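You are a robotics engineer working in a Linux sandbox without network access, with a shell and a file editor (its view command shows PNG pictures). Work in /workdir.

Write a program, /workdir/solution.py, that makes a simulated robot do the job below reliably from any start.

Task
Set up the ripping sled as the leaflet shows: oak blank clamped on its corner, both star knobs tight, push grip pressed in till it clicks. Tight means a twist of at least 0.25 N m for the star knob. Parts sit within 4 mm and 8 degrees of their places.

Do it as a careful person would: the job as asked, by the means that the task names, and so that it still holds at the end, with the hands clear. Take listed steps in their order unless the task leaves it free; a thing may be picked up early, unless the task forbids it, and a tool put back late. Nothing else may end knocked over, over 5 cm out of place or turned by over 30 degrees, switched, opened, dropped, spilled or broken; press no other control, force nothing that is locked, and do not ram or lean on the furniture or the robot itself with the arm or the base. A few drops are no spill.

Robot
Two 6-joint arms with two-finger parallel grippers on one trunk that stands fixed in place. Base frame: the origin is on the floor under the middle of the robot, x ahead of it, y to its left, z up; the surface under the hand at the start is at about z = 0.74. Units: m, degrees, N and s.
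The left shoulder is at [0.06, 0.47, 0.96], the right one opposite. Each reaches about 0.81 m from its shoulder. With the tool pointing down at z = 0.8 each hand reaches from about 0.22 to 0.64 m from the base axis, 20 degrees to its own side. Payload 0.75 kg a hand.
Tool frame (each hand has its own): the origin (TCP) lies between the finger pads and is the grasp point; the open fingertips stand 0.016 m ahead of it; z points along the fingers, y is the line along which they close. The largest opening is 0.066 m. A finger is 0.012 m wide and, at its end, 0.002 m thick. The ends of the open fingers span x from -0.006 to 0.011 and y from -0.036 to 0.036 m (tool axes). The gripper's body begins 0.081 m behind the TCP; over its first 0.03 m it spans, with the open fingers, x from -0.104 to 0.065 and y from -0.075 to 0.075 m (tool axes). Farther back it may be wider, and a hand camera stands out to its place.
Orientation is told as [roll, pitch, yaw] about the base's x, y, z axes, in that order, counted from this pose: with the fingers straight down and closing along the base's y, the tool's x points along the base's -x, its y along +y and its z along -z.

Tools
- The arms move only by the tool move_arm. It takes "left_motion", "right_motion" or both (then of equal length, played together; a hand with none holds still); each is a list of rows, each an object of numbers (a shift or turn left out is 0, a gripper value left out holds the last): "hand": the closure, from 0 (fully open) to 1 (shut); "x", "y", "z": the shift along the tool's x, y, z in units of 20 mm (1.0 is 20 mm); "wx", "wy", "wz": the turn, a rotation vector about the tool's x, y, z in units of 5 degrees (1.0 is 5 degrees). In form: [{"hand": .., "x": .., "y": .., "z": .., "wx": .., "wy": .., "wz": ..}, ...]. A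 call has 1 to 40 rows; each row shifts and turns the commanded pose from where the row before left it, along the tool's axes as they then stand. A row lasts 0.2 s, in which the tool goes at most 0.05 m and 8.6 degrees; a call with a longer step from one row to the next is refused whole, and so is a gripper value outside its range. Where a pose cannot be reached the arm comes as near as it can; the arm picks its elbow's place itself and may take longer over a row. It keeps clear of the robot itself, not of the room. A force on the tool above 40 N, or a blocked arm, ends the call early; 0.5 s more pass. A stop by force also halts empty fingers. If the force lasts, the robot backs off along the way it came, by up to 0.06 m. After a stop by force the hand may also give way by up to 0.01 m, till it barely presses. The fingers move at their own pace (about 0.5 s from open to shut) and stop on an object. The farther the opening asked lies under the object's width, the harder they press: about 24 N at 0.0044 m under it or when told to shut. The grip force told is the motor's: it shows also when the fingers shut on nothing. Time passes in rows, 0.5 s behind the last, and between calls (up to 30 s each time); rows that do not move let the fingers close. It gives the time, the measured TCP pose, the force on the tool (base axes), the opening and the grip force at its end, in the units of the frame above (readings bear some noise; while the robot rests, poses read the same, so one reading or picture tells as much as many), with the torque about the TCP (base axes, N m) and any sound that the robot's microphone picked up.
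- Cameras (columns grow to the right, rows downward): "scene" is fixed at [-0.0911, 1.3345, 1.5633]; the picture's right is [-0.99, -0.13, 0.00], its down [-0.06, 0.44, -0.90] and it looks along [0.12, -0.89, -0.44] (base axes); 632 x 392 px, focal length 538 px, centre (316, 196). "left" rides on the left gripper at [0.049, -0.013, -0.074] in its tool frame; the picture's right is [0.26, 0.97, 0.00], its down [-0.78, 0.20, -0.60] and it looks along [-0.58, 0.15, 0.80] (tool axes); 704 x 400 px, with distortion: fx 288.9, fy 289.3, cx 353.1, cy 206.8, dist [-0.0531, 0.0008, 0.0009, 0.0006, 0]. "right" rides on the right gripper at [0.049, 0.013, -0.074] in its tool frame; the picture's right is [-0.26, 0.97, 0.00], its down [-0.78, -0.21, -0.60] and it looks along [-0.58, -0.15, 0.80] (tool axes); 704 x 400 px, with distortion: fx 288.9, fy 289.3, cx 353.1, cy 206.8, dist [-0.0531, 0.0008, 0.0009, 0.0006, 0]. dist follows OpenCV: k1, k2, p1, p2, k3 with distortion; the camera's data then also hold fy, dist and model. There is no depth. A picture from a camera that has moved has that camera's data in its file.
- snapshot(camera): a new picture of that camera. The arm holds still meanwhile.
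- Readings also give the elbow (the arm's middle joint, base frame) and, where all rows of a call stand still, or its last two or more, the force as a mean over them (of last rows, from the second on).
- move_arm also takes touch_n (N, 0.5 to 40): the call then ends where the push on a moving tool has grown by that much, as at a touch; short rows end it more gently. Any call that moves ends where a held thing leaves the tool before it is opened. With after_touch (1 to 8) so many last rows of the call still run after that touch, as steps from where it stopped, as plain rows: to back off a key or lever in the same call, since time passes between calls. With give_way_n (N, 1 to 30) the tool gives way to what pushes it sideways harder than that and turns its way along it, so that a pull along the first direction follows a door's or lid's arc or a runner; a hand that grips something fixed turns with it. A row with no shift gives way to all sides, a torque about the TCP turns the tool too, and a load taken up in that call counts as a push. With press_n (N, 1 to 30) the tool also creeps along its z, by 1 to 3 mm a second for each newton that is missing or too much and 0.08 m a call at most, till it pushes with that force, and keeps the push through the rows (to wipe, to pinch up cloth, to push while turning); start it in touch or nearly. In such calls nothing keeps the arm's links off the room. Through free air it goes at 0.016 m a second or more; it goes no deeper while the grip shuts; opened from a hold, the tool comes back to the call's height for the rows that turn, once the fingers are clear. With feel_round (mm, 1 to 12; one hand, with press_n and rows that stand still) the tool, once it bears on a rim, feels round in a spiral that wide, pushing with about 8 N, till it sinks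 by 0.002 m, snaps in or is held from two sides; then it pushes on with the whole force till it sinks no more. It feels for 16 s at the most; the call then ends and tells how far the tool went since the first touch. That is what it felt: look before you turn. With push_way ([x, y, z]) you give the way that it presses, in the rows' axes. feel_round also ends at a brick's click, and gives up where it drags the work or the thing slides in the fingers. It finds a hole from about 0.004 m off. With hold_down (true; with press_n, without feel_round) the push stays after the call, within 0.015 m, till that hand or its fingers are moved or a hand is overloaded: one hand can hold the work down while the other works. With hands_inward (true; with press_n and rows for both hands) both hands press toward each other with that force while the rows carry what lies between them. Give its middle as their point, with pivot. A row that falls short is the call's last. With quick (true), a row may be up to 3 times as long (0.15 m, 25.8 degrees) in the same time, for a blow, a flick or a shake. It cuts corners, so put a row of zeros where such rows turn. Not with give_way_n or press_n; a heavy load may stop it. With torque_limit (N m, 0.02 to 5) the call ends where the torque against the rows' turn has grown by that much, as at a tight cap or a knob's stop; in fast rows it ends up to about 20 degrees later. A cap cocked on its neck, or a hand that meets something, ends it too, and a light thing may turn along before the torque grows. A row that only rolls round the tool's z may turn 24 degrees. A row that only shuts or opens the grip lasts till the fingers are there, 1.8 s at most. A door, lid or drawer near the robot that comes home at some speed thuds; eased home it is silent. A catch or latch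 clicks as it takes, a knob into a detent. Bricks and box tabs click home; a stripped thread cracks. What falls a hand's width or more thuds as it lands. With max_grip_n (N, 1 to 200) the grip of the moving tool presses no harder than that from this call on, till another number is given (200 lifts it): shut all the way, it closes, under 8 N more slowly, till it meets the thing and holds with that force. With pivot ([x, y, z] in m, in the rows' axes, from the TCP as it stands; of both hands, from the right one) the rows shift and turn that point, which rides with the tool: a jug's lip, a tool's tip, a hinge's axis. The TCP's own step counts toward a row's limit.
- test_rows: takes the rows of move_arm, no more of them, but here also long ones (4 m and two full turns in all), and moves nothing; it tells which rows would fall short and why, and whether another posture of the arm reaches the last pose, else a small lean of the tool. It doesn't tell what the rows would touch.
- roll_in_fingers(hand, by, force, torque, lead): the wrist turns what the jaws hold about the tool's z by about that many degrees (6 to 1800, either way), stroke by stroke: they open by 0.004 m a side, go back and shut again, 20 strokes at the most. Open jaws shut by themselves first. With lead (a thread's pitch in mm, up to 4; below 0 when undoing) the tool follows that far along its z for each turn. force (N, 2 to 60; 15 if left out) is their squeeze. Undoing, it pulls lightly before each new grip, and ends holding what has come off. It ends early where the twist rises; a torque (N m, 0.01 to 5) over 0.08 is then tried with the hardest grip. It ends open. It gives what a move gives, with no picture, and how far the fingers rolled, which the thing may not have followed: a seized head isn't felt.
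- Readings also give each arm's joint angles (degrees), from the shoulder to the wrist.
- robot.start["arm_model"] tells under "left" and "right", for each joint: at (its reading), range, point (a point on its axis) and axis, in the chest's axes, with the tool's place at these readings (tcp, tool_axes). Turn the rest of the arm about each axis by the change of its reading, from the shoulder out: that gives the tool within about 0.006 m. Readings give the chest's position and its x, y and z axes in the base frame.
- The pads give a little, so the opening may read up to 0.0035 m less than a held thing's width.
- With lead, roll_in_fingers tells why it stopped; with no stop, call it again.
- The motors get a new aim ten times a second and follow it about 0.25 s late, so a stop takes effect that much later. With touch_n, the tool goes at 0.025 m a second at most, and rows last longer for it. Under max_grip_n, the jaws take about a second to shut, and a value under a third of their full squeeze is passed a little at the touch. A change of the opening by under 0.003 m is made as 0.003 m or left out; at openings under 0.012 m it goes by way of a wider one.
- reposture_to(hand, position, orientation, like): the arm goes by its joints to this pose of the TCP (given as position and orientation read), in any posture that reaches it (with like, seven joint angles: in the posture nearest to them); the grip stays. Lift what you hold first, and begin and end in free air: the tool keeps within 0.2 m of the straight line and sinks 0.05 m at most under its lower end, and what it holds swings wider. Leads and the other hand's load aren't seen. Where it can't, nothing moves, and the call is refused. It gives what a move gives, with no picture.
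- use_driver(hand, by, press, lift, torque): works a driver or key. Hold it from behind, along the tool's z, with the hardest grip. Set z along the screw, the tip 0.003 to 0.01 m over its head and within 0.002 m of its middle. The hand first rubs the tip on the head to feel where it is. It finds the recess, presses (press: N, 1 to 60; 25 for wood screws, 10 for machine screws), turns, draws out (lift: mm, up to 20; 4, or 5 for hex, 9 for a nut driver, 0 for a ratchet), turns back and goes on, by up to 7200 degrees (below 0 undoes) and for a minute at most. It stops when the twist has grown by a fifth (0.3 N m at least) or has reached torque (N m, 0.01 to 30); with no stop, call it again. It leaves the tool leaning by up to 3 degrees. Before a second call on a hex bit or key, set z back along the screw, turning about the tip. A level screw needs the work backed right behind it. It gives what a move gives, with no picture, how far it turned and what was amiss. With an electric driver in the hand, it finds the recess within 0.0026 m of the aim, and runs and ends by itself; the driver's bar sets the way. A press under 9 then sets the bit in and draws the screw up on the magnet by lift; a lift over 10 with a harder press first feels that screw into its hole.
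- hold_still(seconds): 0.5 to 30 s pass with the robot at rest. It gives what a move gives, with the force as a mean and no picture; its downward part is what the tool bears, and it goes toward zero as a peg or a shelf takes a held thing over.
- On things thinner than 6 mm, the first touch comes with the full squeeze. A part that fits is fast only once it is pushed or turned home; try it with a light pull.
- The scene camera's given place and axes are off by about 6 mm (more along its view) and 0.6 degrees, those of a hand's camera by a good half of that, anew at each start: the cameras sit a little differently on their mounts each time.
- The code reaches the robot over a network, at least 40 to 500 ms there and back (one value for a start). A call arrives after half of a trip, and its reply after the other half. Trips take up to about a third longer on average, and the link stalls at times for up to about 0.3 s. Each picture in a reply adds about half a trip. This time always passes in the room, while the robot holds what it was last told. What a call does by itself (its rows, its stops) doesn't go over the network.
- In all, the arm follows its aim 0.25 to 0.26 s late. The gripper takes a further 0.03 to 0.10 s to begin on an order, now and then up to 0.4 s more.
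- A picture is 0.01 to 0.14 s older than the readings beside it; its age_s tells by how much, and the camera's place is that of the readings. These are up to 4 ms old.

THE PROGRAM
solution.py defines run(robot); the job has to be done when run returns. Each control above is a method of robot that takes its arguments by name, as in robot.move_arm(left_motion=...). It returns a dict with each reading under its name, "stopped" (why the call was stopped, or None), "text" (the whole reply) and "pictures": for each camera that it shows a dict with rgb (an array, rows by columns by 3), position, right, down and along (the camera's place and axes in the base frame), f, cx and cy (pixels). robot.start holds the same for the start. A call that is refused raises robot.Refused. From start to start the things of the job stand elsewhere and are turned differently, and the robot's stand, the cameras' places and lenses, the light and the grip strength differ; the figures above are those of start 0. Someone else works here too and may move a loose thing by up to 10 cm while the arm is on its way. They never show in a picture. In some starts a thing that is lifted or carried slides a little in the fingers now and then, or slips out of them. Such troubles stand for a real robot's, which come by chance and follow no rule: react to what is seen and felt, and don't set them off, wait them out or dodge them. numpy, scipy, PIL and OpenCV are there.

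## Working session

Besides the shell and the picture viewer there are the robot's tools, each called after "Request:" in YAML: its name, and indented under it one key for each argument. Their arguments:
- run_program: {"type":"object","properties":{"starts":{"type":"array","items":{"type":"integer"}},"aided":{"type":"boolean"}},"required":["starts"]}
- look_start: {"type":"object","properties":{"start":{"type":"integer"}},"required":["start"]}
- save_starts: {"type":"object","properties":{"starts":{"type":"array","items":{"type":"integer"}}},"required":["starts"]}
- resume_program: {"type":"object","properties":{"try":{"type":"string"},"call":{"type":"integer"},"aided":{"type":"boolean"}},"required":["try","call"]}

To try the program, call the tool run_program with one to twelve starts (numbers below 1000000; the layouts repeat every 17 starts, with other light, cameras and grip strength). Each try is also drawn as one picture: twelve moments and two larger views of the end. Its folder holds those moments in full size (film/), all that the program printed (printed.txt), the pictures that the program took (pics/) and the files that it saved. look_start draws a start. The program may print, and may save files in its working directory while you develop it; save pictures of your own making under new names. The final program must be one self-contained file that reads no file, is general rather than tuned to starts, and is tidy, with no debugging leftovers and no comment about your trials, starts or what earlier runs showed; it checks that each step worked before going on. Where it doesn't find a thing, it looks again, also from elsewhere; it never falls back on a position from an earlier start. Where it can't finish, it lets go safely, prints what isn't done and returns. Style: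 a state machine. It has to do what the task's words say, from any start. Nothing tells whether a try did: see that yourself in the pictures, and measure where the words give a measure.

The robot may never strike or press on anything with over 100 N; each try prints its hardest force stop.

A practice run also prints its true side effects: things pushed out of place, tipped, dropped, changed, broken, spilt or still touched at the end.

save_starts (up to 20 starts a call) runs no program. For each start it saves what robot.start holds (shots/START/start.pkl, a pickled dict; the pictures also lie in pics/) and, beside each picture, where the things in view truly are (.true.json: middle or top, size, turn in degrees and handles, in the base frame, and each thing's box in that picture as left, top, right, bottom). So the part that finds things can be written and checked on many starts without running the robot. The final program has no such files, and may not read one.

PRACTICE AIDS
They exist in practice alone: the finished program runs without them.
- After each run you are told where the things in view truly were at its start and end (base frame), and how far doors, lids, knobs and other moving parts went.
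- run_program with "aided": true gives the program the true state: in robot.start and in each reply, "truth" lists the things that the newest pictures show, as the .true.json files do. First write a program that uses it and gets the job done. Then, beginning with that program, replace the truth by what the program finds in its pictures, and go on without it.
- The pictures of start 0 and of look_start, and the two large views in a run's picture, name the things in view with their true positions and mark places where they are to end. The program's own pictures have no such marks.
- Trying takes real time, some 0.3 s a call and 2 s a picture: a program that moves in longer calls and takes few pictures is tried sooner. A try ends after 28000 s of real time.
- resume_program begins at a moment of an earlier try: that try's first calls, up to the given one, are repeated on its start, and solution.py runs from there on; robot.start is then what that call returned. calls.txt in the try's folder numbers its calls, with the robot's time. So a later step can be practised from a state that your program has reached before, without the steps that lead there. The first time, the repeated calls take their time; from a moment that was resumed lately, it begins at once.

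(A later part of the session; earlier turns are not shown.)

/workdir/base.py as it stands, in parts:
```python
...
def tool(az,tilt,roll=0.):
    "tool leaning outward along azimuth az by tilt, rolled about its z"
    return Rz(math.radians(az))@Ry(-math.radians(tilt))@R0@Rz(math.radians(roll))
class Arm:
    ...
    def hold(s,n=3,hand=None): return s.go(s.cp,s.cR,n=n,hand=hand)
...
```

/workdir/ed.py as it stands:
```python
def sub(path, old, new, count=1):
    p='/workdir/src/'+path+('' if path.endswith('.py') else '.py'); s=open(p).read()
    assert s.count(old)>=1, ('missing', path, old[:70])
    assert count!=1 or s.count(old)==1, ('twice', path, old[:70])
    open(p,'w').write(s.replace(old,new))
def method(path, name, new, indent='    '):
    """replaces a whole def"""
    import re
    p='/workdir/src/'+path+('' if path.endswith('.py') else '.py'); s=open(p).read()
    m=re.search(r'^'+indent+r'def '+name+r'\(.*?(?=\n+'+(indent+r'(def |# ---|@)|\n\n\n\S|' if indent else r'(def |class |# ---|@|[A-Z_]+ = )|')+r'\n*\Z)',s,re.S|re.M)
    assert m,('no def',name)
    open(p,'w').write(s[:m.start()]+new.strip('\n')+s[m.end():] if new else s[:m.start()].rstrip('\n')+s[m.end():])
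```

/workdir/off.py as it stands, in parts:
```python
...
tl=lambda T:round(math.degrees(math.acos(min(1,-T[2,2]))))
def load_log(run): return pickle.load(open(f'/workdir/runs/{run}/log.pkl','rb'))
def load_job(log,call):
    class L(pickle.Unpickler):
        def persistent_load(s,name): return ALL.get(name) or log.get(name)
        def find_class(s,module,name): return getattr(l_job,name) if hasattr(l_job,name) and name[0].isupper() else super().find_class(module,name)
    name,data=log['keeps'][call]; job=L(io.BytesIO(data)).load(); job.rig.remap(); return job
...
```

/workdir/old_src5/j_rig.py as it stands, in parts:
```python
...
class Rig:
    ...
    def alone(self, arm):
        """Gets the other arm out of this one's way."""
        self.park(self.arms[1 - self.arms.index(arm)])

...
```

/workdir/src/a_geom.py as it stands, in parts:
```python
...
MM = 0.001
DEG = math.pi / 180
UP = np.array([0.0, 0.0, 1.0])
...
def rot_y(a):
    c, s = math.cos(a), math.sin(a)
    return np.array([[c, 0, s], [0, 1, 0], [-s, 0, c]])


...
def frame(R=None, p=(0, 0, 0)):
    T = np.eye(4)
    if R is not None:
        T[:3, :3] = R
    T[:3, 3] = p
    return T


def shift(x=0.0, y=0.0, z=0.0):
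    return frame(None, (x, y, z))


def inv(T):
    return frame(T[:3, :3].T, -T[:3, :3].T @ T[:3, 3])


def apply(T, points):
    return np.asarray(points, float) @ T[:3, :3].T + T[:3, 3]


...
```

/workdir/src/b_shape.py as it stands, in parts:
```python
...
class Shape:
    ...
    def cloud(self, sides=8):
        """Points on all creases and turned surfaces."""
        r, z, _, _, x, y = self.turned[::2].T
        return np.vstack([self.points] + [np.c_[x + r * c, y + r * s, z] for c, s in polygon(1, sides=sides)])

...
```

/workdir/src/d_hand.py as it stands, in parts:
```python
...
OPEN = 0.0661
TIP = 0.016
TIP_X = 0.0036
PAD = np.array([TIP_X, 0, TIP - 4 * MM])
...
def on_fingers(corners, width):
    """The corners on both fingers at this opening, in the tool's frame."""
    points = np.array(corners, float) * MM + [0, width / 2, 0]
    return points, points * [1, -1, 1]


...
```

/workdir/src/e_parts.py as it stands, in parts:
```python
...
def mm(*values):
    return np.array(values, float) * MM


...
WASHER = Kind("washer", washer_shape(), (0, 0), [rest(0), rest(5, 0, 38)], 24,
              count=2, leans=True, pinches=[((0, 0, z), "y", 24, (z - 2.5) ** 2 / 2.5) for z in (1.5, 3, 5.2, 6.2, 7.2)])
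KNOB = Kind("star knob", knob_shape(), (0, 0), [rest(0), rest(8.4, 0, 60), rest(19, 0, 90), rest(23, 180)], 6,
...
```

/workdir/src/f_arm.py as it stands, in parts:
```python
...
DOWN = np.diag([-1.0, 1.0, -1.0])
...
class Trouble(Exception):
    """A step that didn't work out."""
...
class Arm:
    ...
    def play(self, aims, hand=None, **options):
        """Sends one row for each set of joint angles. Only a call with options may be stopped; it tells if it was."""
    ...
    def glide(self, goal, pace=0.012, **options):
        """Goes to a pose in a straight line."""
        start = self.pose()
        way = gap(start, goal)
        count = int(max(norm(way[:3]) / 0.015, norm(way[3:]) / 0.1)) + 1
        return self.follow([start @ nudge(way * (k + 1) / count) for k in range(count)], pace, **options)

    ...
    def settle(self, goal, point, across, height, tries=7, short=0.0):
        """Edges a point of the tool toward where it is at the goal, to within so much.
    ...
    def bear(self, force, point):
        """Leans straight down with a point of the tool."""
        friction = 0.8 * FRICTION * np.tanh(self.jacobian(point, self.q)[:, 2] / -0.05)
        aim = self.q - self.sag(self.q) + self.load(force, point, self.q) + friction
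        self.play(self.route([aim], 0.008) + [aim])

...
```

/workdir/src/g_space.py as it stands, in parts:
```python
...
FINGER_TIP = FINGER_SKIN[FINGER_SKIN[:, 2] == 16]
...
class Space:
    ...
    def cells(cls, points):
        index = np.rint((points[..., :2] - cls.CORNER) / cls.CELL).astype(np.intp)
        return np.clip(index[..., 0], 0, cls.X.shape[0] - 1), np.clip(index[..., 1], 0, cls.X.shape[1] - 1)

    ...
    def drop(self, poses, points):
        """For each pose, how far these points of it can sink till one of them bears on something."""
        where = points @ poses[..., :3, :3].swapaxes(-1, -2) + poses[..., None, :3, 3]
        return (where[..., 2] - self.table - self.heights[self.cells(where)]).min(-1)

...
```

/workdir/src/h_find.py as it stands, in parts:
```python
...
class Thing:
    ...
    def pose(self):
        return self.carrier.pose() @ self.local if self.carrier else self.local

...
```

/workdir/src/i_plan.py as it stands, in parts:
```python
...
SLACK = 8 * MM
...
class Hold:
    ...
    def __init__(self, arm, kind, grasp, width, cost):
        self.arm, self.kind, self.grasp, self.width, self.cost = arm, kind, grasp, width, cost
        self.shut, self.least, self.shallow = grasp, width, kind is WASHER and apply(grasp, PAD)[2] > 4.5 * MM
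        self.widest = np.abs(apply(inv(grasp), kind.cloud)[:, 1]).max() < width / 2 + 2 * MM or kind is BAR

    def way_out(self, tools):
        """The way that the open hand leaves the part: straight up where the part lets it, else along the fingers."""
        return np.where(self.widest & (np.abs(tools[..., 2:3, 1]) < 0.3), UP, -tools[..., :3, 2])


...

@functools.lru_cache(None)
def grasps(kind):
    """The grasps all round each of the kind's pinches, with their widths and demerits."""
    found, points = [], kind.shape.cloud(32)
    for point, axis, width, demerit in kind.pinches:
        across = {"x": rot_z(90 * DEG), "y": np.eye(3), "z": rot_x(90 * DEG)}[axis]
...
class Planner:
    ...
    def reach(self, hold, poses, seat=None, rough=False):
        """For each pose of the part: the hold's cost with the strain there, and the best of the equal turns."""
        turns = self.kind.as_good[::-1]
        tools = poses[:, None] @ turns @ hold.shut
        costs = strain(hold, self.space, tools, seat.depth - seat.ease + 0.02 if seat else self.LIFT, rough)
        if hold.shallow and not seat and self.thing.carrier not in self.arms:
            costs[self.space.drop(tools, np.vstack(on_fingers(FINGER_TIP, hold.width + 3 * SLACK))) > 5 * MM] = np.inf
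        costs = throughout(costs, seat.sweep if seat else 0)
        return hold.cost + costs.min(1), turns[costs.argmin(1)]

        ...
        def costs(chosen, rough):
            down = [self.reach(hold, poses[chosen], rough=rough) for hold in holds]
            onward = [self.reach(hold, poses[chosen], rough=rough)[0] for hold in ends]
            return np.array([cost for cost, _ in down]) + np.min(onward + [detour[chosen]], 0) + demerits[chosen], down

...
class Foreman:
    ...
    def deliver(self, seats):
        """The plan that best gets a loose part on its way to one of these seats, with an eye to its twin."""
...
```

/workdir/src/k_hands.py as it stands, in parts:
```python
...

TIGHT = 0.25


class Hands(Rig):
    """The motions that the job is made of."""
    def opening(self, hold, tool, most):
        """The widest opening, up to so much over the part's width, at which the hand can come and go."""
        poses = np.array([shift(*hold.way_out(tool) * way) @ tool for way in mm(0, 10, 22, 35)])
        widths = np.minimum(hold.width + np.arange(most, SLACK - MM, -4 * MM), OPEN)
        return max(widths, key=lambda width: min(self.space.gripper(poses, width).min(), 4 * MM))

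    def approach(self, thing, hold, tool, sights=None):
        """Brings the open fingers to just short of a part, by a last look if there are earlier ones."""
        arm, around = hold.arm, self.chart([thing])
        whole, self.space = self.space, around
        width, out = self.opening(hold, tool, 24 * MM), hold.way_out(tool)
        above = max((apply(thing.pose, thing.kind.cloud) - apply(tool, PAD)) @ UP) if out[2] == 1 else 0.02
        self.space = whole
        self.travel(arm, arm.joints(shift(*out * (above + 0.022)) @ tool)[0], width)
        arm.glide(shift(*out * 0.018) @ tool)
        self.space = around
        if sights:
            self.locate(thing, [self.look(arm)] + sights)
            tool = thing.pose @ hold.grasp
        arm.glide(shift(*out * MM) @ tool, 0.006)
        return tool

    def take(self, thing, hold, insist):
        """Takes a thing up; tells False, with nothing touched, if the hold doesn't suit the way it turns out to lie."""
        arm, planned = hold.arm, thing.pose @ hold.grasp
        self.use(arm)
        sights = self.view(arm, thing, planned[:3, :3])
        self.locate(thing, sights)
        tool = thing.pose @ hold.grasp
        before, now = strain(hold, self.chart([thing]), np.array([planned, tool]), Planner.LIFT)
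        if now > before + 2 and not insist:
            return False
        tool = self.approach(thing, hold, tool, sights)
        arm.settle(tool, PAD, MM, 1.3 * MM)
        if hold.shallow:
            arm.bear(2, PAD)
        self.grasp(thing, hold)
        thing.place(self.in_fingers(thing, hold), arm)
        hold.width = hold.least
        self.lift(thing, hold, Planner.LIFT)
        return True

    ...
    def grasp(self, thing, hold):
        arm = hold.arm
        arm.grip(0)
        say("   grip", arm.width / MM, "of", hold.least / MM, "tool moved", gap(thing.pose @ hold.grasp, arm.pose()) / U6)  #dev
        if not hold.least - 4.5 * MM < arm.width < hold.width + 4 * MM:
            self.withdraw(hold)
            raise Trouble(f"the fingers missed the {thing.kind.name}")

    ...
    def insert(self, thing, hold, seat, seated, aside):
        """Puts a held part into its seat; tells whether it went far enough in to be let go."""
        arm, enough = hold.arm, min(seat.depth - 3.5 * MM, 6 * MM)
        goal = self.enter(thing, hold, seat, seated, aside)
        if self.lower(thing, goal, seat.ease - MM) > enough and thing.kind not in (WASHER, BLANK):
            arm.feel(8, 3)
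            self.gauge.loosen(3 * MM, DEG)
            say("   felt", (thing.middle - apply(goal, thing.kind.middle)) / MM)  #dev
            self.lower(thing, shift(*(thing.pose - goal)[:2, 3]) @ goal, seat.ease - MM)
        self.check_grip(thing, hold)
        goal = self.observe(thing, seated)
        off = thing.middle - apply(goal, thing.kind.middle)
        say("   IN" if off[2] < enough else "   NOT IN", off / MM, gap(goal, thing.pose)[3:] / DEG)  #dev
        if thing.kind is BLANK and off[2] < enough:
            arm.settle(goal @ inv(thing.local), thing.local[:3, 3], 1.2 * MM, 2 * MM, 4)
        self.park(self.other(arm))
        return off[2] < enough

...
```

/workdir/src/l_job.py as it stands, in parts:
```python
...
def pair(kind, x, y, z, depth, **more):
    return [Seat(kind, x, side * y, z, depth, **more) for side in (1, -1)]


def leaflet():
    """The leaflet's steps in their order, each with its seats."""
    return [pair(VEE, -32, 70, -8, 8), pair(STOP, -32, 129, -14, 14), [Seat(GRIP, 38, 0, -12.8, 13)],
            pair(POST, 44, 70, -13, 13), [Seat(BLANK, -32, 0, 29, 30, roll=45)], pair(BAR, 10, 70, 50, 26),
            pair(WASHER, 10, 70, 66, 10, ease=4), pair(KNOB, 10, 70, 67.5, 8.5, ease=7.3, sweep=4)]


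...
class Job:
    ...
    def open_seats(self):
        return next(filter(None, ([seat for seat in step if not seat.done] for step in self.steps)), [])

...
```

```bash
cd /workdir && cat > e4.py <<'EOF'
from ed import *
sub('e_parts','''              count=2, leans=True, pinches=[((0, 0, z), "y", 24, (z - 2.5) ** 2 / 2.5) for z in (1.5, 3, 5.2, 6.2, 7.2)])''',
'''              count=2, leans=True, pinches=[((0, 0, 1), "y", 24, 0)])''')
method('g_space','drop','''
    def bears(self, poses, points, levels):
        """For each pose, whether there is ground at its level, or above it, under all of these points of it."""
        where = points @ poses[..., :3, :3].swapaxes(-1, -2) + poses[..., None, :3, 3]
        return self.heights[self.cells(where)].min(-1) + self.table > levels
''')
sub('i_plan','''        self.shut, self.least, self.shallow = grasp, width, kind is WASHER and apply(grasp, PAD)[2] > 4.5 * MM
''','''        self.shut, self.least, self.shallow = grasp, width, kind is WASHER and apply(grasp, FINGER_TIP * MM)[:, 2].min() > MM
''')
sub('i_plan','''@functools.lru_cache(None)
def grasps(kind):
    """The grasps all round each of the kind's pinches, with their widths and demerits."""
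    found, points = [], kind.shape.cloud(32)
''','''def edge_grasps(tilt):
    """Further grasps of a washer at one tilt: nearer to the pads' edges, and by their lower corners alone."""
    R, corner = rot_y(tilt) @ DOWN, np.clip(tilt / (30 * DEG), -0.8, 0.8) * -4.85 * MM
    origins = [(WASHER.middle - R @ (PAD + mm(aside, 0, short)), demerit)
               for aside, short, demerit in ((0, 1, 1.5), (0, 2, 4), (-3, 0, 2), (3, 0, 2), (-5.5, 0, 5), (5.5, 0, 5))]
    origins.append(((-R[0] @ [TIP_X + corner, 0, TIP], 0, (1.6 - (FINGER_TIP @ R[2]).min()) * MM), 4 + (tilt / (14 * DEG)) ** 2))
    return [(frame(R, origin), 24 * MM, demerit) for origin, demerit in origins]


@functools.lru_cache(None)
def grasps(kind):
    """The grasps all round each of the kind's pinches, with their widths and demerits."""
    found = [grasp for tilt in range(-60, 61, 6) for grasp in edge_grasps(tilt * DEG)] if kind is WASHER else []
    points = kind.shape.cloud(32)
''')
sub('i_plan','''            costs[self.space.drop(tools, np.vstack(on_fingers(FINGER_TIP, hold.width + 3 * SLACK))) > 5 * MM] = np.inf
''','''            tips, levels = on_fingers(FINGER_TIP, hold.width + 1.5 * SLACK), poses[:, None, 2, 3] - 3 * MM
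            costs[~(self.space.bears(tools, tips[0], levels) | self.space.bears(tools, tips[1], levels))] = np.inf
''')
method('f_arm','grip','''
    def grip(self, width, force=200):
        """Sets the fingers' opening; they press with so many newtons at most."""
        if self.play([self.aim] * 3, hand=1 - width / OPEN, max_grip_n=force):
            raise Trouble(self.link.reply["stopped"])
''')
sub('k_hands','''TIGHT = 0.25
''','''TIGHT = 0.25
# A hard squeeze pops a washer's thin rim out of the pads.
WASHER_SQUEEZE = 8
''')
sub('k_hands','''        arm.grip(0)
''','''        arm.grip(0, WASHER_SQUEEZE if thing.kind is WASHER else 200)
''')
sub('k_hands','''self.opening(hold, tool, 24 * MM), hold.way_out(tool)''','''self.opening(hold, tool, (12 if hold.shallow else 24) * MM), hold.way_out(tool)''')
sub('k_hands','''        arm.glide(shift(*out * MM) @ tool, 0.006)
''','''        arm.glide(shift(*out * (4 if hold.shallow else 1) * MM) @ tool, 0.006)
''')
sub('k_hands','''        arm.settle(tool, PAD, MM, 1.3 * MM)
        if hold.shallow:
            arm.bear(2, PAD)
''','''        arm.settle(tool, PAD, MM, 1.3 * MM, short=3 * MM * hold.shallow)
        if hold.shallow:
            arm.drop(arm.pose()[2, 3] - tool[2, 3] + 2 * MM)
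            arm.bear(2, PAD)
''')
sub('k_hands','min(seat.depth - 3.5 * MM, 6 * MM)','min(seat.depth - 3.5 * MM, 6.5 * MM)')
sub('l_job','pair(WASHER, 10, 70, 66, 10, ease=4)','pair(WASHER, 10, 70, 66, 10, ease=4.5)')
EOF
./py e4.py && cat > t49.py <<'EOF'
from off import *
G=grasps(WASHER); print(len(G))
for tilt in (0,12,24,36,-24):
    g,w,d=edge_grasps(tilt*DEG)[-1]; print(tilt,(apply(g,FINGER_TIP[FINGER_TIP[:,1]==0]*MM)/MM)[:,[0,2]].round(1).tolist(),round(d,1))
import glob
for f in sorted(glob.glob('runs/02[69]_*/log.pkl'))+glob.glob('runs/022_*/log.pkl'):
    run=f.split('/')[1]; log=load_log(run); txt=run
    calls=[int(l[1:l.index(']')]) for l in log['text'] if 'PLAN washer' in l]
    for call in calls[:2]:
        t0=time.time()
        try: job=load_job(log,call)
        except Exception as e: print(run,call,e); continue
        F=job.foreman; F.shunned=[]; seats=job.open_seats()
        p=F.deliver(seats)
        if not p: txt+=' NONE'; continue
        c=apply(inv(p.hold.grasp),WASHER.middle)-PAD
        txt+=f" | {p.hold.arm.side[0]}{tl(p.thing.pose@p.hold.grasp)}{'>' if p.seat else '~'}{tl(p.target@p.hold.shut)} aside {c[0]/MM:.1f} short {c[2]/MM:.1f} {'SH' if p.hold.shallow else ''} ({p.cost:.1f}) {time.time()-t0:.0f}s"
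    print(txt,flush=True)
EOF
./py t49.py
```

```text
207
0 [[4.9, 1.6], [0.0, 1.6], [-4.8, 1.6]] 4.0
12 [[2.9, 1.6], [-1.8, 2.6], [-6.6, 3.6]] 4.7
24 [[0.9, 1.6], [-3.5, 3.6], [-7.9, 5.5]] 6.9
36 [[0.8, 1.6], [-3.1, 4.5], [-7.0, 7.3]] 10.6
-24 [[8.0, 5.5], [3.6, 3.6], [-0.8, 1.6]] 6.9
026_start136 | r1>0 aside 0.0 short -1.0  (0.3) 2s | r22>24 aside 0.0 short 1.0  (3.0) 1s
026_start137 | r17>18 aside 0.3 short -1.0  (1.6) 2s | r41>42 aside -3.0 short 0.0  (8.1) 2s
026_start138 | r2>0 aside 0.0 short -1.0  (0.6) 2s | r3>0 aside 0.0 short -1.0  (0.9) 1s
026_start139 | r5>6 aside 0.1 short -1.0  (0.9) 2s | r29>30 aside -0.0 short 1.0  (4.0) 1s
026_start140 | r11>12 aside 0.2 short -1.0  (1.1) 2s | r40>42 aside -3.0 short 0.0  (6.8) 1s
026_start141
029_start142 | r35>36 aside 0.0 short 1.0  (5.2) 2s | l31>30 aside 0.0 short 1.0  (5.6) 1s
029_start143 | r1>0 aside -0.0 short -1.0  (0.7) 2s | r28>30 aside -3.0 short 0.0  (4.5) 1s
029_start145 | r2>0 aside -0.0 short -1.0  (0.4) 2s | r27>30 aside 0.5 short -0.9  (2.7) 1s
029_start146 | r9>12 aside 0.2 short -1.0  (1.2) 2s | r8>48 aside -5.5 short 0.0  (10.2) 6s
029_start147 | r3>6 aside 0.1 short -1.0  (0.7) 2s | r6>12 aside 0.2 short -1.0  (1.0) 1s
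029_start151 | r2>0 aside 0.0 short -1.0  (0.6) 2s | r28>30 aside -0.0 short 1.0  (4.2) 1sTraceback (most recent call last):
  File "/workdir/t49.py", line 14, in <module>
    p=F.deliver(seats)
  File "/workdir/src/i_plan.py", line 348, in deliver
    planner = self.planner(thing)
  File "/workdir/src/i_plan.py", line 309, in planner
    return Planner(self.rig.arms, space, sled, thing, 2 * self.stops[thing.kind])
                                                          ^^^^^^^^^^
AttributeError: 'Foreman' object has no attribute 'stops'. Did you mean: 'steps'?
```

```bash
cd /workdir && cat > e4.py <<'EOF'
from ed import *
sub('i_plan','(WASHER.middle - R @ (PAD + mm(aside, 0, short)), demerit)','(UP * MM - R @ (PAD + mm(aside, 0, short)), demerit)')
sub('l_job','ease=4.5','ease=5.5')
EOF
./py e4.py && sed -i 's/c=apply(inv(p.hold.grasp),WASHER.middle)-PAD/c=apply(inv(p.hold.grasp),UP*MM)-PAD/; s/F.shunned=\[\]/F.shunned=[]; F.stops=collections.Counter()/' t49.py && ./py t49.py | tail -18
```

```text
026_start136 | r1>0 aside 0.0 short 0.0  (0.3) 2s | r22>24 aside -0.0 short 1.0  (3.5) 1s
026_start137 | r11>12 aside 0.0 short 0.0  (1.7) 2s | r41>42 aside -3.0 short 0.0  (8.9) 2s
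026_start138 | r2>0 aside 0.0 short 0.0  (0.6) 2s | r3>0 aside 0.0 short 0.0  (0.9) 1s
026_start139 | r5>6 aside -0.0 short -0.0  (0.9) 2s | r28>30 aside 0.0 short 0.0  (5.1) 1s
026_start140 | r11>12 aside 0.0 short 0.0  (1.1) 2s | r40>42 aside -3.0 short 0.0  (8.1) 2s
026_start141
029_start142 | r35>36 aside -3.0 short 0.0  (5.9) 2s | l31>30 aside 0.0 short 1.0  (5.9) 1s
029_start143 | r1>0 aside -0.0 short 0.0  (0.7) 2s | r34>36 aside -3.0 short -0.0  (5.1) 1s
029_start145 | r2>0 aside -0.0 short 0.0  (0.4) 2s | r27>30 aside -0.0 short 0.0  (2.7) 1s
029_start146 | r9>12 aside 0.0 short 0.0  (1.2) 1s | r8>48 aside -5.5 short 0.0  (11.2) 6s
029_start147 | r3>6 aside -0.0 short -0.0  (0.7) 2s | r6>12 aside 0.0 short 0.0  (1.0) 1s
029_start151 | r2>0 aside 0.0 short 0.0  (0.6) 2s | r28>30 aside -3.0 short 0.0  (4.9) 1s
022_start127 | r11>12 aside 0.0 short 0.0  (1.5) 2s | r41>42 aside -3.0 short 0.0  (8.0) 2s
022_start134 | r1>0 aside 0.0 short 0.0  (0.9) 2s | r35>36 aside -3.0 short -0.0  (5.3) 1s
022_start132 | r2>0 aside 0.0 short 0.0  (0.6) 2s | r10>12 aside 0.0 short 0.0  (1.5) 1s
022_start135 | r11>12 aside 0.0 short 0.0  (1.3) 2s | r41>42 aside -3.0 short 0.0  (7.1) 2s
022_start131 | r10>12 aside 0.0 short 0.0  (1.2) 2s | r46>48 aside -3.0 short 0.0  (10.4) 2s
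022_start133 | r11>12 aside 0.0 short 0.0  (1.1) 2s | r41>42 aside -3.0 short 0.0  (7.2) 5s
```

```bash
cd /workdir && ls && wc -l src/*.py && cat build.py
```

```text
armfit.py
base.py
build.py
cal13.py
col.py
dev.py
e1.py
e2.py
e3.py
e4.py
ed.py
fingerfit.py
fitlib.py
jl.py
lay.py
lg.sh
lint.py
mkres.py
mont.py
off.py
old_h_plan.py
old_src10
old_src11
old_src12
old_src4
old_src5
old_src6
old_src7
old_src8
old_src9
partfit.py
pics
py
runs
shots
show.py
sk.sh
sledfit.py
sledm.py
solution.py
src
start0
t1.py
t10.py
t11.py
t12.py
t13.py
t14.py
t15.py
t16.py
t17.py
t18.py
t19.py
t2.py
t20.py
t21.py
t22.py
t23.py
t24.py
t25.py
t26.py
t27.py
t28.py
t29.py
t3.py
t30.py
t31.py
t31.sh
t32.py
t33.py
t34.py
t35.py
t36.py
t37.py
t38.py
t39.py
t4.py
t40.py
t41.py
t42.py
t43.py
t44.py
t45.py
t46.py
t47.py
t48.py
t49.py
t5.py
t6.py
t7.py
t8.py
t9.py
tfind.py
v
vis.py
x1.py
x2.py
x3.py
x4.py
x6.py
x7.py
x8.py
xlib.py
   106 src/a_geom.py
   139 src/b_shape.py
   176 src/c_view.py
    55 src/d_hand.py
   180 src/e_parts.py
   371 src/f_arm.py
   121 src/g_space.py
   310 src/h_find.py
   391 src/i_plan.py
   429 src/j_rig.py
   289 src/k_hands.py
   277 src/l_job.py
    43 src/z_dev.py
  2887 total
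"""python build.py [final] [lastletter extra.py ...]: lines ending in #dev are dropped from the final build"""
import sys,glob,re
args=sys.argv[1:]; final=bool(args) and args[0]=='final'; args=args[final:]
out=[]
files=sorted(glob.glob('/workdir/src/[a-z]_*.py'))
if args: files=[f for f in files if f.split('/')[-1][0]<=args[0]]+args[1:]
for f in files:
    s=open(f).read(); s=re.sub(r'^from [a-z]_\w+ import \*\n+','',s)
    if final: s='\n'.join(l for l in s.split('\n') if not l.rstrip().endswith('#dev'))
    out.append(s.strip('\n'))
open('/workdir/solution.py','w').write('\n\n\n'.join(out)+'\n')
```

```bash
cd /workdir && cat src/h_find.py
```

```text
from g_space import *


# ---------------------------------------------------------------- finding things

NO_MATCH = Match(np.eye(4), np.zeros((6, 6)), 0.0, 0)


def best(matches):
    return max(matches, key=lambda match: match.merit, default=NO_MATCH)


def surest(matches):
    return sorted(matches, key=lambda match: -match.sureness)


class Thing:
    """A thing on the table, in a hand, or in its seat on the sled."""

    def __init__(self, kind, pose, carrier=None):
        self.kind = kind
        self.place(pose, carrier)

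    def place(self, pose, carrier=None, snug=False):
        """It is at this pose, and from now on rides with the carrier, if any; a snug one can't move on it."""
        self.carrier, self.local, self.snug = carrier, inv(carrier.pose()) @ pose if carrier else pose, snug

    @property
    def pose(self):
        return self.carrier.pose() @ self.local if self.carrier else self.local

    @property
    def middle(self):
        return apply(self.pose, self.kind.middle)


def bodies(things, but=None):
    return [(thing.kind.shape, thing.pose) for thing in things if thing is not but]


def likeness(view, tint):
    """How much each pixel has this tint; no tint at all stands for black. Glare makes a strong tint paler."""
    colour, way, full = view.colour(), np.float32(unit(tint)), norm(tint)
    strength = np.clip(colour[..., :2] @ way, 0.75 * full if full > 0.5 else full, full)
    off = np.linalg.norm(colour[..., :2] - strength[..., None] * way, axis=2) / (0.045 + 0.14 * strength)
    return np.exp(-0.5 * off ** 2) * (1 if any(tint) else np.clip(-colour[..., 2] / 0.25 - 0.4, 0, 1))


def from_above(sight, image, height):
    """The image laid on a level plane, cell by cell; zero where it doesn't reach."""
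    x, y = Space.X[::4, ::4], Space.Y[::4, ::4]
    seen = apply(inv(sight.camera), np.stack([x, y, np.full(x.shape, height)], -1))
    covered = (seen[..., 2] > 0.55 * np.hypot(seen[..., 0], seen[..., 1])) & (np.linalg.norm(seen, axis=2) < 0.62)
    at = np.dstack([sight.view.pixels(seen), covered]).astype(np.float32)
    at = cv2.warpAffine(at, np.array([[4.0, 0, 0], [0, 4, 0]]), Space.X.shape[::-1])
    return cv2.remap(image, np.where(at[..., 2:] > 0.999, at[..., :2], np.float32(-9)), None, cv2.INTER_NEAREST)


def colour_seeds(kind, way, sights, floor, taken, count):
    """The places on the table where the pictures show the most of this kind's colour within its footprint."""
    middle, level = apply(way, kind.middle), floor + np.median(apply(way, kind.cloud)[:, 2])
    total = sum(from_above(sight, np.float32(np.dstack([likeness(sight.view, kind.tint) * sight.view.free,
                                                        sight.view.free])), level) for sight in sights)
    plan = total[..., 0] / (total[..., 1] + 0.4 + len(sights) / 12) * ~taken
    footprint = (apply(way, kind.cloud) - middle)[:, :2]
    half = int(kind.radius / Space.CELL) + 6
    yaws, responses = np.arange(0, 180, 6 if kind.radius > 0.045 else 30) * DEG, []
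    for yaw in yaws:
        inside = np.zeros((2 * half + 1,) * 2, np.float32)
        corners = np.rint((footprint @ rot_z(yaw)[:2, :2].T)[:, ::-1] / Space.CELL + half).astype(np.int32)
        cv2.fillConvexPoly(inside, cv2.convexHull(corners), 1)
        around = cv2.dilate(inside, np.ones((9, 9))) - inside
        responses.append(cv2.filter2D(plan, -1, inside / inside.sum() - 0.7 * around / around.sum()))
    best, seeds = np.max(responses, 0), []
    while len(seeds) < count and best.max() > 0.12:
        cell = np.unravel_index(best.argmax(), best.shape)
        spot = (Space.X[cell], Space.Y[cell], floor)
        seeds.append(frame(rot_z(yaws[np.argmax([response[cell] for response in responses])]), spot))
        best[np.hypot(Space.X - spot[0], Space.Y - spot[1]) < max(0.025, kind.radius / 2)] = 0
    return seeds


def nearest(sights, kind, spot, count):
    """The sights that show the most of a thing at this spot from nearest by."""
    ring = spot + np.c_[polygon(0.7 * kind.radius), np.full(12, 0.01)]
    worth = []
    for sight in sights:
        seen = apply(inv(sight.camera), ring)
        worth.append((sight.view.shows(sight.view.pixels(seen)) & (seen[:, 2] > 0.03)).mean() / norm(seen.mean(0)))
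    return [sights[k] for k in np.argsort(worth)[::-1][:count] if worth[k] > 1.1]


def resting(kind, pose, across, turn, rise, lean):
    """How far a resting thing may be from a pose, in its own axes; millimetres and degrees."""
    change = adjoint(inv(pose) @ shift(*apply(pose, kind.middle)))
    return change @ spread(across, across, rise, lean, lean, turn) @ change.T


def squared(kind, pose, table):
    """The nearest pose in which a thing rests squarely on the table, the rail or the sled; None if it is far from any."""
    way = kind.rests[kind.lying(pose)]
    ups = (way @ kind.alike)[:, 2, :3] @ pose[:3, :3].T
    up, middle = ups[ups[:, 2].argmax()], apply(pose, kind.middle)
    heights = table + apply(way, kind.middle)[2] + mm(0, 12, 21)
    height = heights[np.abs(heights - middle[2]).argmin()]
    if up[2] < math.cos(9 * DEG) or abs(height - middle[2]) > 4.5 * MM:
        return None
    return frame(rot(np.cross(up, UP)) @ pose[:3, :3], [*middle[:2], height]) @ shift(*-kind.middle)


def lay_over(kind, pose, cov, sights, others, widths=(4, 2.5, 1.5, 1, 0.8)):
    return fit([(sight.view, sight.camera, others) for sight in sights], kind.shape, pose, cov, widths)


def search(kind, way, seed, reach, sights, others, keep=2):
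    """Looks for a thing that lies this way within reach of the seed, and gives its best matches."""
    sights = nearest(sights, kind, seed[:3, 3], 6)
    if not sights:
        return []
    if kind.radius > 0.045:
        yaws = [a + half for a in range(-8, 9, 4) for half in (0, 180)[:3 - kind.turns]]
    else:
        upright = abs(way[2, 2]) > 0.99
        yaws = [0] if upright and kind.round else np.arange(0, 360 / (kind.turns if upright else 1), 12)
    steps = np.arange(-reach, reach + MM, 3 * MM)
    shifts = np.array([shift(x, y) for x in steps for y in steps])
    poses, scores = [], []
    for yaw in yaws:
        pose = seed @ frame(rot_z(yaw * DEG)) @ shift(*-apply(way, kind.middle)[:2]) @ way
        poses.append(shifts @ pose)
        scores.append(sum(scan(sight.view, kind.shape, inv(sight.camera) @ pose, inv(pose) @ poses[-1],
                               5 if norm(sight.camera[:3, 3] - seed[:3, 3]) > 0.22 else 9, 80) for sight in sights[:3]))
    return [lay_over(kind, pose, resting(kind, pose, 4, 6, *((3, 7) if kind.leans else (1, 0.3))), sights, others)
            for pose in peaks(np.concatenate(scores), np.concatenate(poses), keep, 9 * MM)]


def roam(sight, shape, pose, cov, others, reach=42):
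    """Looks for the sled within so many millimetres, and some degrees, of a pose."""
    steps, heights = np.linspace(-reach, reach, 15), (-20, 0, 20) if cov[2, 2] > (3 * MM) ** 2 else (0,)
    motions = np.array([frame(rot_z(a * DEG), mm(x, y, z))
                        for a in range(-12, 13, 3) for x in steps for y in steps for z in heights])
    scores = scan(sight.view, shape, inv(sight.camera) @ pose, motions, 13)
    return best(fit([(sight.view, sight.camera, others)], shape, pose, cov, (8, 5, 3, 2, 1.2, 0.8, 0.8), pose @ motion)
                for motion in peaks(scores, motions, 4, reach / 5 * MM))


def find_sled(sight, shape, table, cov):
    """The best match for the sled anywhere in a picture."""
    seeds = colour_seeds(SLED, SLED.rests[0], [sight], table, np.zeros(Space.X.shape, bool), 2)
    return best(roam(sight, shape, seed @ frame(rot_z(turn)) @ SLED.rests[0], cov, []) for seed in seeds for turn in circle(2))


def tinted(kind, pose, sights):
    """How much of this kind's colour the pictures show at a pose."""
    inner = apply(pose, 0.6 * kind.cloud[::5] + 0.4 * kind.middle)
    values = []
    for sight in nearest(sights, kind, apply(pose, kind.middle), 4):
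        row, col, shown = sight.view.cell(sight.view.pixels(apply(inv(sight.camera), inner)))
        values += list(likeness(sight.view, kind.tint)[row[shown], col[shown]])
    return np.mean(values) if values else 0.0


def footprints(things, table, margin=0.0):
    heights = np.zeros(Space.X.shape, np.float32)
    for shape, pose in bodies(things):
        Space.stamp(heights, shape, shift(z=-table) @ pose)
    return cv2.distanceTransform(np.uint8(heights < MM), cv2.DIST_L2, 3) * Space.CELL <= margin


def apart(kind, pose, thing):
    """Whether a thing of this kind at this pose is clear of another one's inside."""
    inner = apply(inv(thing.pose) @ pose, 0.5 * (kind.cloud[::4] + kind.middle))
    within = np.any([(inner @ planes[:, :3].T < planes[:, 3]).all(1) for planes, _ in thing.kind.shape.solids], 0)
    return within.mean() < 0.15 and (thing.kind is not kind or norm(apply(pose, kind.middle) - thing.middle) > 0.014)


def is_new(kind, match, sights, known):
    """Whether there is room for a thing of this kind at a match, and its colour; a close match needs less of that."""
    least = np.interp(match.sureness, (0.5, 0.7), (0.4, 0.15))
    return (all(apart(kind, match.pose, thing) for thing in known)
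            and (not any(kind.tint) or tinted(kind, match.pose, sights) > least))


def seeds_for(kind, sights, table, known, count):
    """Where to look for so many things of a kind as they are laid out: each a way to lie, a spot and the reach round it."""
    if kind is WASHER:
        return [(way, thing.pose @ shift(x, 0, 12 * MM - 1.4 * way[2, 3]), 24 * MM)
                for way in kind.rests for thing in known if thing.kind is RAIL for x in mm(-24, 24)]
    way, taken, spares = kind.rests[0], footprints(known, table), 3 if kind.radius > 0.045 else 11
    return [(way, seed, 12 * MM) for seed in colour_seeds(kind, way, sights, table, taken, count + spares)]


def find(kind, seeds, sights, known, count):
    """Up to so many things of this kind near the seeds that are not among the known ones."""
    others, found = bodies(known), []
    matches = [match for way, seed, reach in seeds for match in search(kind, way, seed, reach, sights, others)]
    for match in surest(matches):
        if len(found) >= count and is_new(kind, match, sights, known + found): say("   next", kind.name, match.merit, match.sureness, apply(match.pose, kind.middle) / MM); break  #dev
        if len(found) < count and match.sureness > 0.43 and is_new(kind, match, sights, known + found):
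            found.append(Thing(kind, match.pose))
            say("found", kind.name, match.merit, match.sureness, found[-1].middle / MM, "lying", kind.lying(match.pose))  #dev
    return found


def lies(kind):
    """The turns in which a thing can lie on level ground, at small steps."""
    step, turns = min(12 * DEG, 7 * MM / kind.radius), []
    for way in kind.rests[:1 if kind is WASHER else None]:
        alike = kind.turns if abs(way[2, 2]) > 0.99 else 1
        turns += [rot_z(yaw) @ way[:3, :3] for yaw in np.arange(0, (360 / alike - 4) * DEG, step)]
    return turns


def tumbles(kind):
    """Turns of all sorts."""
    return Rotation.random(500 if kind.round else 3000, random_state=0).as_matrix()


def fallen(kind, turns, spot, reach, sights, ground, propped):
    """The scores and the poses of the best guesses for a thing that lies on the ground within reach of a spot.

    A propped thing has to lie where the ground is uneven.
    """
    steps, marks, poses = np.arange(-reach, reach + MM, 4 * MM), [0.0], [np.eye(4)]
    spots = np.array([(spot[0] + x, spot[1] + y, ground.table) for x in steps for y in steps])
    sights = nearest(sights, kind, np.r_[spot[:2], ground.table], 3)
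    tints = [cv2.blur(likeness(sight.view, kind.tint), (5, 5)) for sight in sights if any(kind.tint)]
    backs = [inv(sight.camera) for sight in sights]
    for turn in turns if sights else ():
        cloud = (kind.cloud[::len(kind.cloud) // 50] - kind.middle) @ turn.T
        under = ground.heights[Space.cells(spots[:, None] + cloud)]
        middles = spots + np.outer((under - cloud[:, 2]).max(1), UP)
        if propped:
            middles = middles[np.ptp(ground.heights[Space.cells(spots[:, None] + 1.25 * cloud)], axis=1) > 2 * MM]
        if tints:
            cells = [sight.view.cell(sight.view.pixels(apply(back, middles))) for sight, back in zip(sights, backs)]
            shares = [(tint[row, col] - 0.22) * shown for tint, (row, col, shown) in zip(tints, cells)]
            middles = middles[sum(shares) > 0]
        if len(middles):
            pose = frame(turn, middles.mean(0)) @ shift(*-kind.middle)
            motions = np.tile(np.eye(4), (len(middles), 1, 1))
            motions[:, :3, 3] = (middles - middles.mean(0)) @ turn
            scores = np.mean([scan(sight.view, kind.shape, back @ pose, motions, 5 if norm(apply(back, spot)) > 0.22 else 9, 60)
                              for sight, back in zip(sights, backs)], 0)
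            chosen = np.argsort(-scores)[:1 + 60 // len(turns)]
            marks, poses = marks + list(scores[chosen]), poses + list(pose @ motions[chosen])
    return np.array(marks), np.array(poses)


def misfit(kind, pose, ground, known):
    """How far a thing at this pose would sink into the table or a known thing, or float over them."""
    points = apply(pose, kind.cloud[::3])
    sunk = [np.sort(thing.kind.shape.depth(apply(inv(thing.pose), points)))[-4] for thing in known]
    heights = points[:, 2] - ground.table
    return max(sunk + [-heights.min(), (heights - ground.heights[Space.cells(points)]).min()])


def likeliest(kind, poses, lean, sights, ground, known):
    """The matches, surest first, that these guesses lead to; the thing may lean by so many degrees."""
    others, matches = bodies(known), []
    for pose in poses:
        near = nearest(sights, kind, apply(pose, kind.middle), 4)
        match = lay_over(kind, pose, resting(kind, pose, 4, 8, 3, lean), near, others, (6, 4, 2.5, 1.5, 1, 0.8))
        match.bonus = 0.1 * (tinted(kind, match.pose, near) - 0.5) - 30 * max(misfit(kind, match.pose, ground, known) - 3 * MM, 0)
        if is_new(kind, match, sights, known):
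            matches.append(match)
    return surest(matches)


def pick_out(kind, spot, reach, sights, ground, known):
    """The best match for a thing that lies within reach of a spot in any way at all."""
    matches, middle = [NO_MATCH], shift(*kind.middle)
    for turns, propped, count in ((lies(kind), False, 12), (tumbles(kind), True, 40)):
        if matches[0].sureness < 0.6:
            guesses = peaks(*fallen(kind, turns, spot, reach, sights, ground, propped), count, 8 * MM)
            matches = surest(matches + likeliest(kind, guesses, 10 if propped else 5, sights, ground, known))
    for steps in np.random.default_rng(0).normal(0, np.r_[mm(2.5, 2.5, 2.5), [6 * DEG] * 3], (3, 8, 6)):
        if 0.25 < matches[0].sureness < 0.6:
            guesses = [matches[0].pose @ middle @ nudge(step) @ inv(middle) for step in steps]
            matches = surest(matches + likeliest(kind, guesses, 10, sights, ground, known))
    return matches[0]


def silhouettes(sight, things):
    """The pixels that these things cover, with a margin."""
    covered = np.zeros(sight.view.free.shape, np.uint8)
    for thing in things:
        seen = apply(inv(sight.camera) @ thing.pose, thing.kind.cloud[::3])
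        seen = seen[seen[:, 2] > 0.5 * np.hypot(seen[:, 0], seen[:, 1])]
        if len(seen):
            cv2.fillConvexPoly(covered, cv2.convexHull(np.rint(sight.view.pixels(seen)).astype(np.int32)), 1)
    return cv2.dilate(covered, np.ones((11, 11))) > 0


def carve(sights, table, things):
    """How high things that aren't known reach over each cell, and which cells were seen to be bare table."""
    votes = []
    for sight in sights:
        view = sight.view
        edged = cv2.GaussianBlur(cv2.dilate(view.edges()[0], cv2.getStructuringElement(cv2.MORPH_CROSS, (3, 3))), (0, 0), 1)
        marked = (np.linalg.norm(view.colour()[..., :2], axis=2) > 0.1) | (edged > 0.63)
        telling = (cv2.erode(view.free, np.ones((5, 5))) > 0) & ~silhouettes(sight, things)
        votes.append(np.uint8(np.dstack([marked & telling, ~marked & telling])))
    heights, standing, bare = np.zeros(Space.X.shape, np.float32), True, None
    for height in np.r_[2:40:6, 40:260:15] * MM:
        marks, clears = np.moveaxis(sum(from_above(sight, vote, table + height) for sight, vote in zip(sights, votes)), 2, 0)
        standing = standing & (marks >= 2) & (marks >= 3.0 * clears)
        heights[standing] = height * 1.25 + MM
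        bare = (clears >= 2) & (clears >= 3.0 * marks) if bare is None else bare
    return cv2.dilate(cv2.erode(heights, np.ones((2, 2))), np.ones((3, 3))), bare
```

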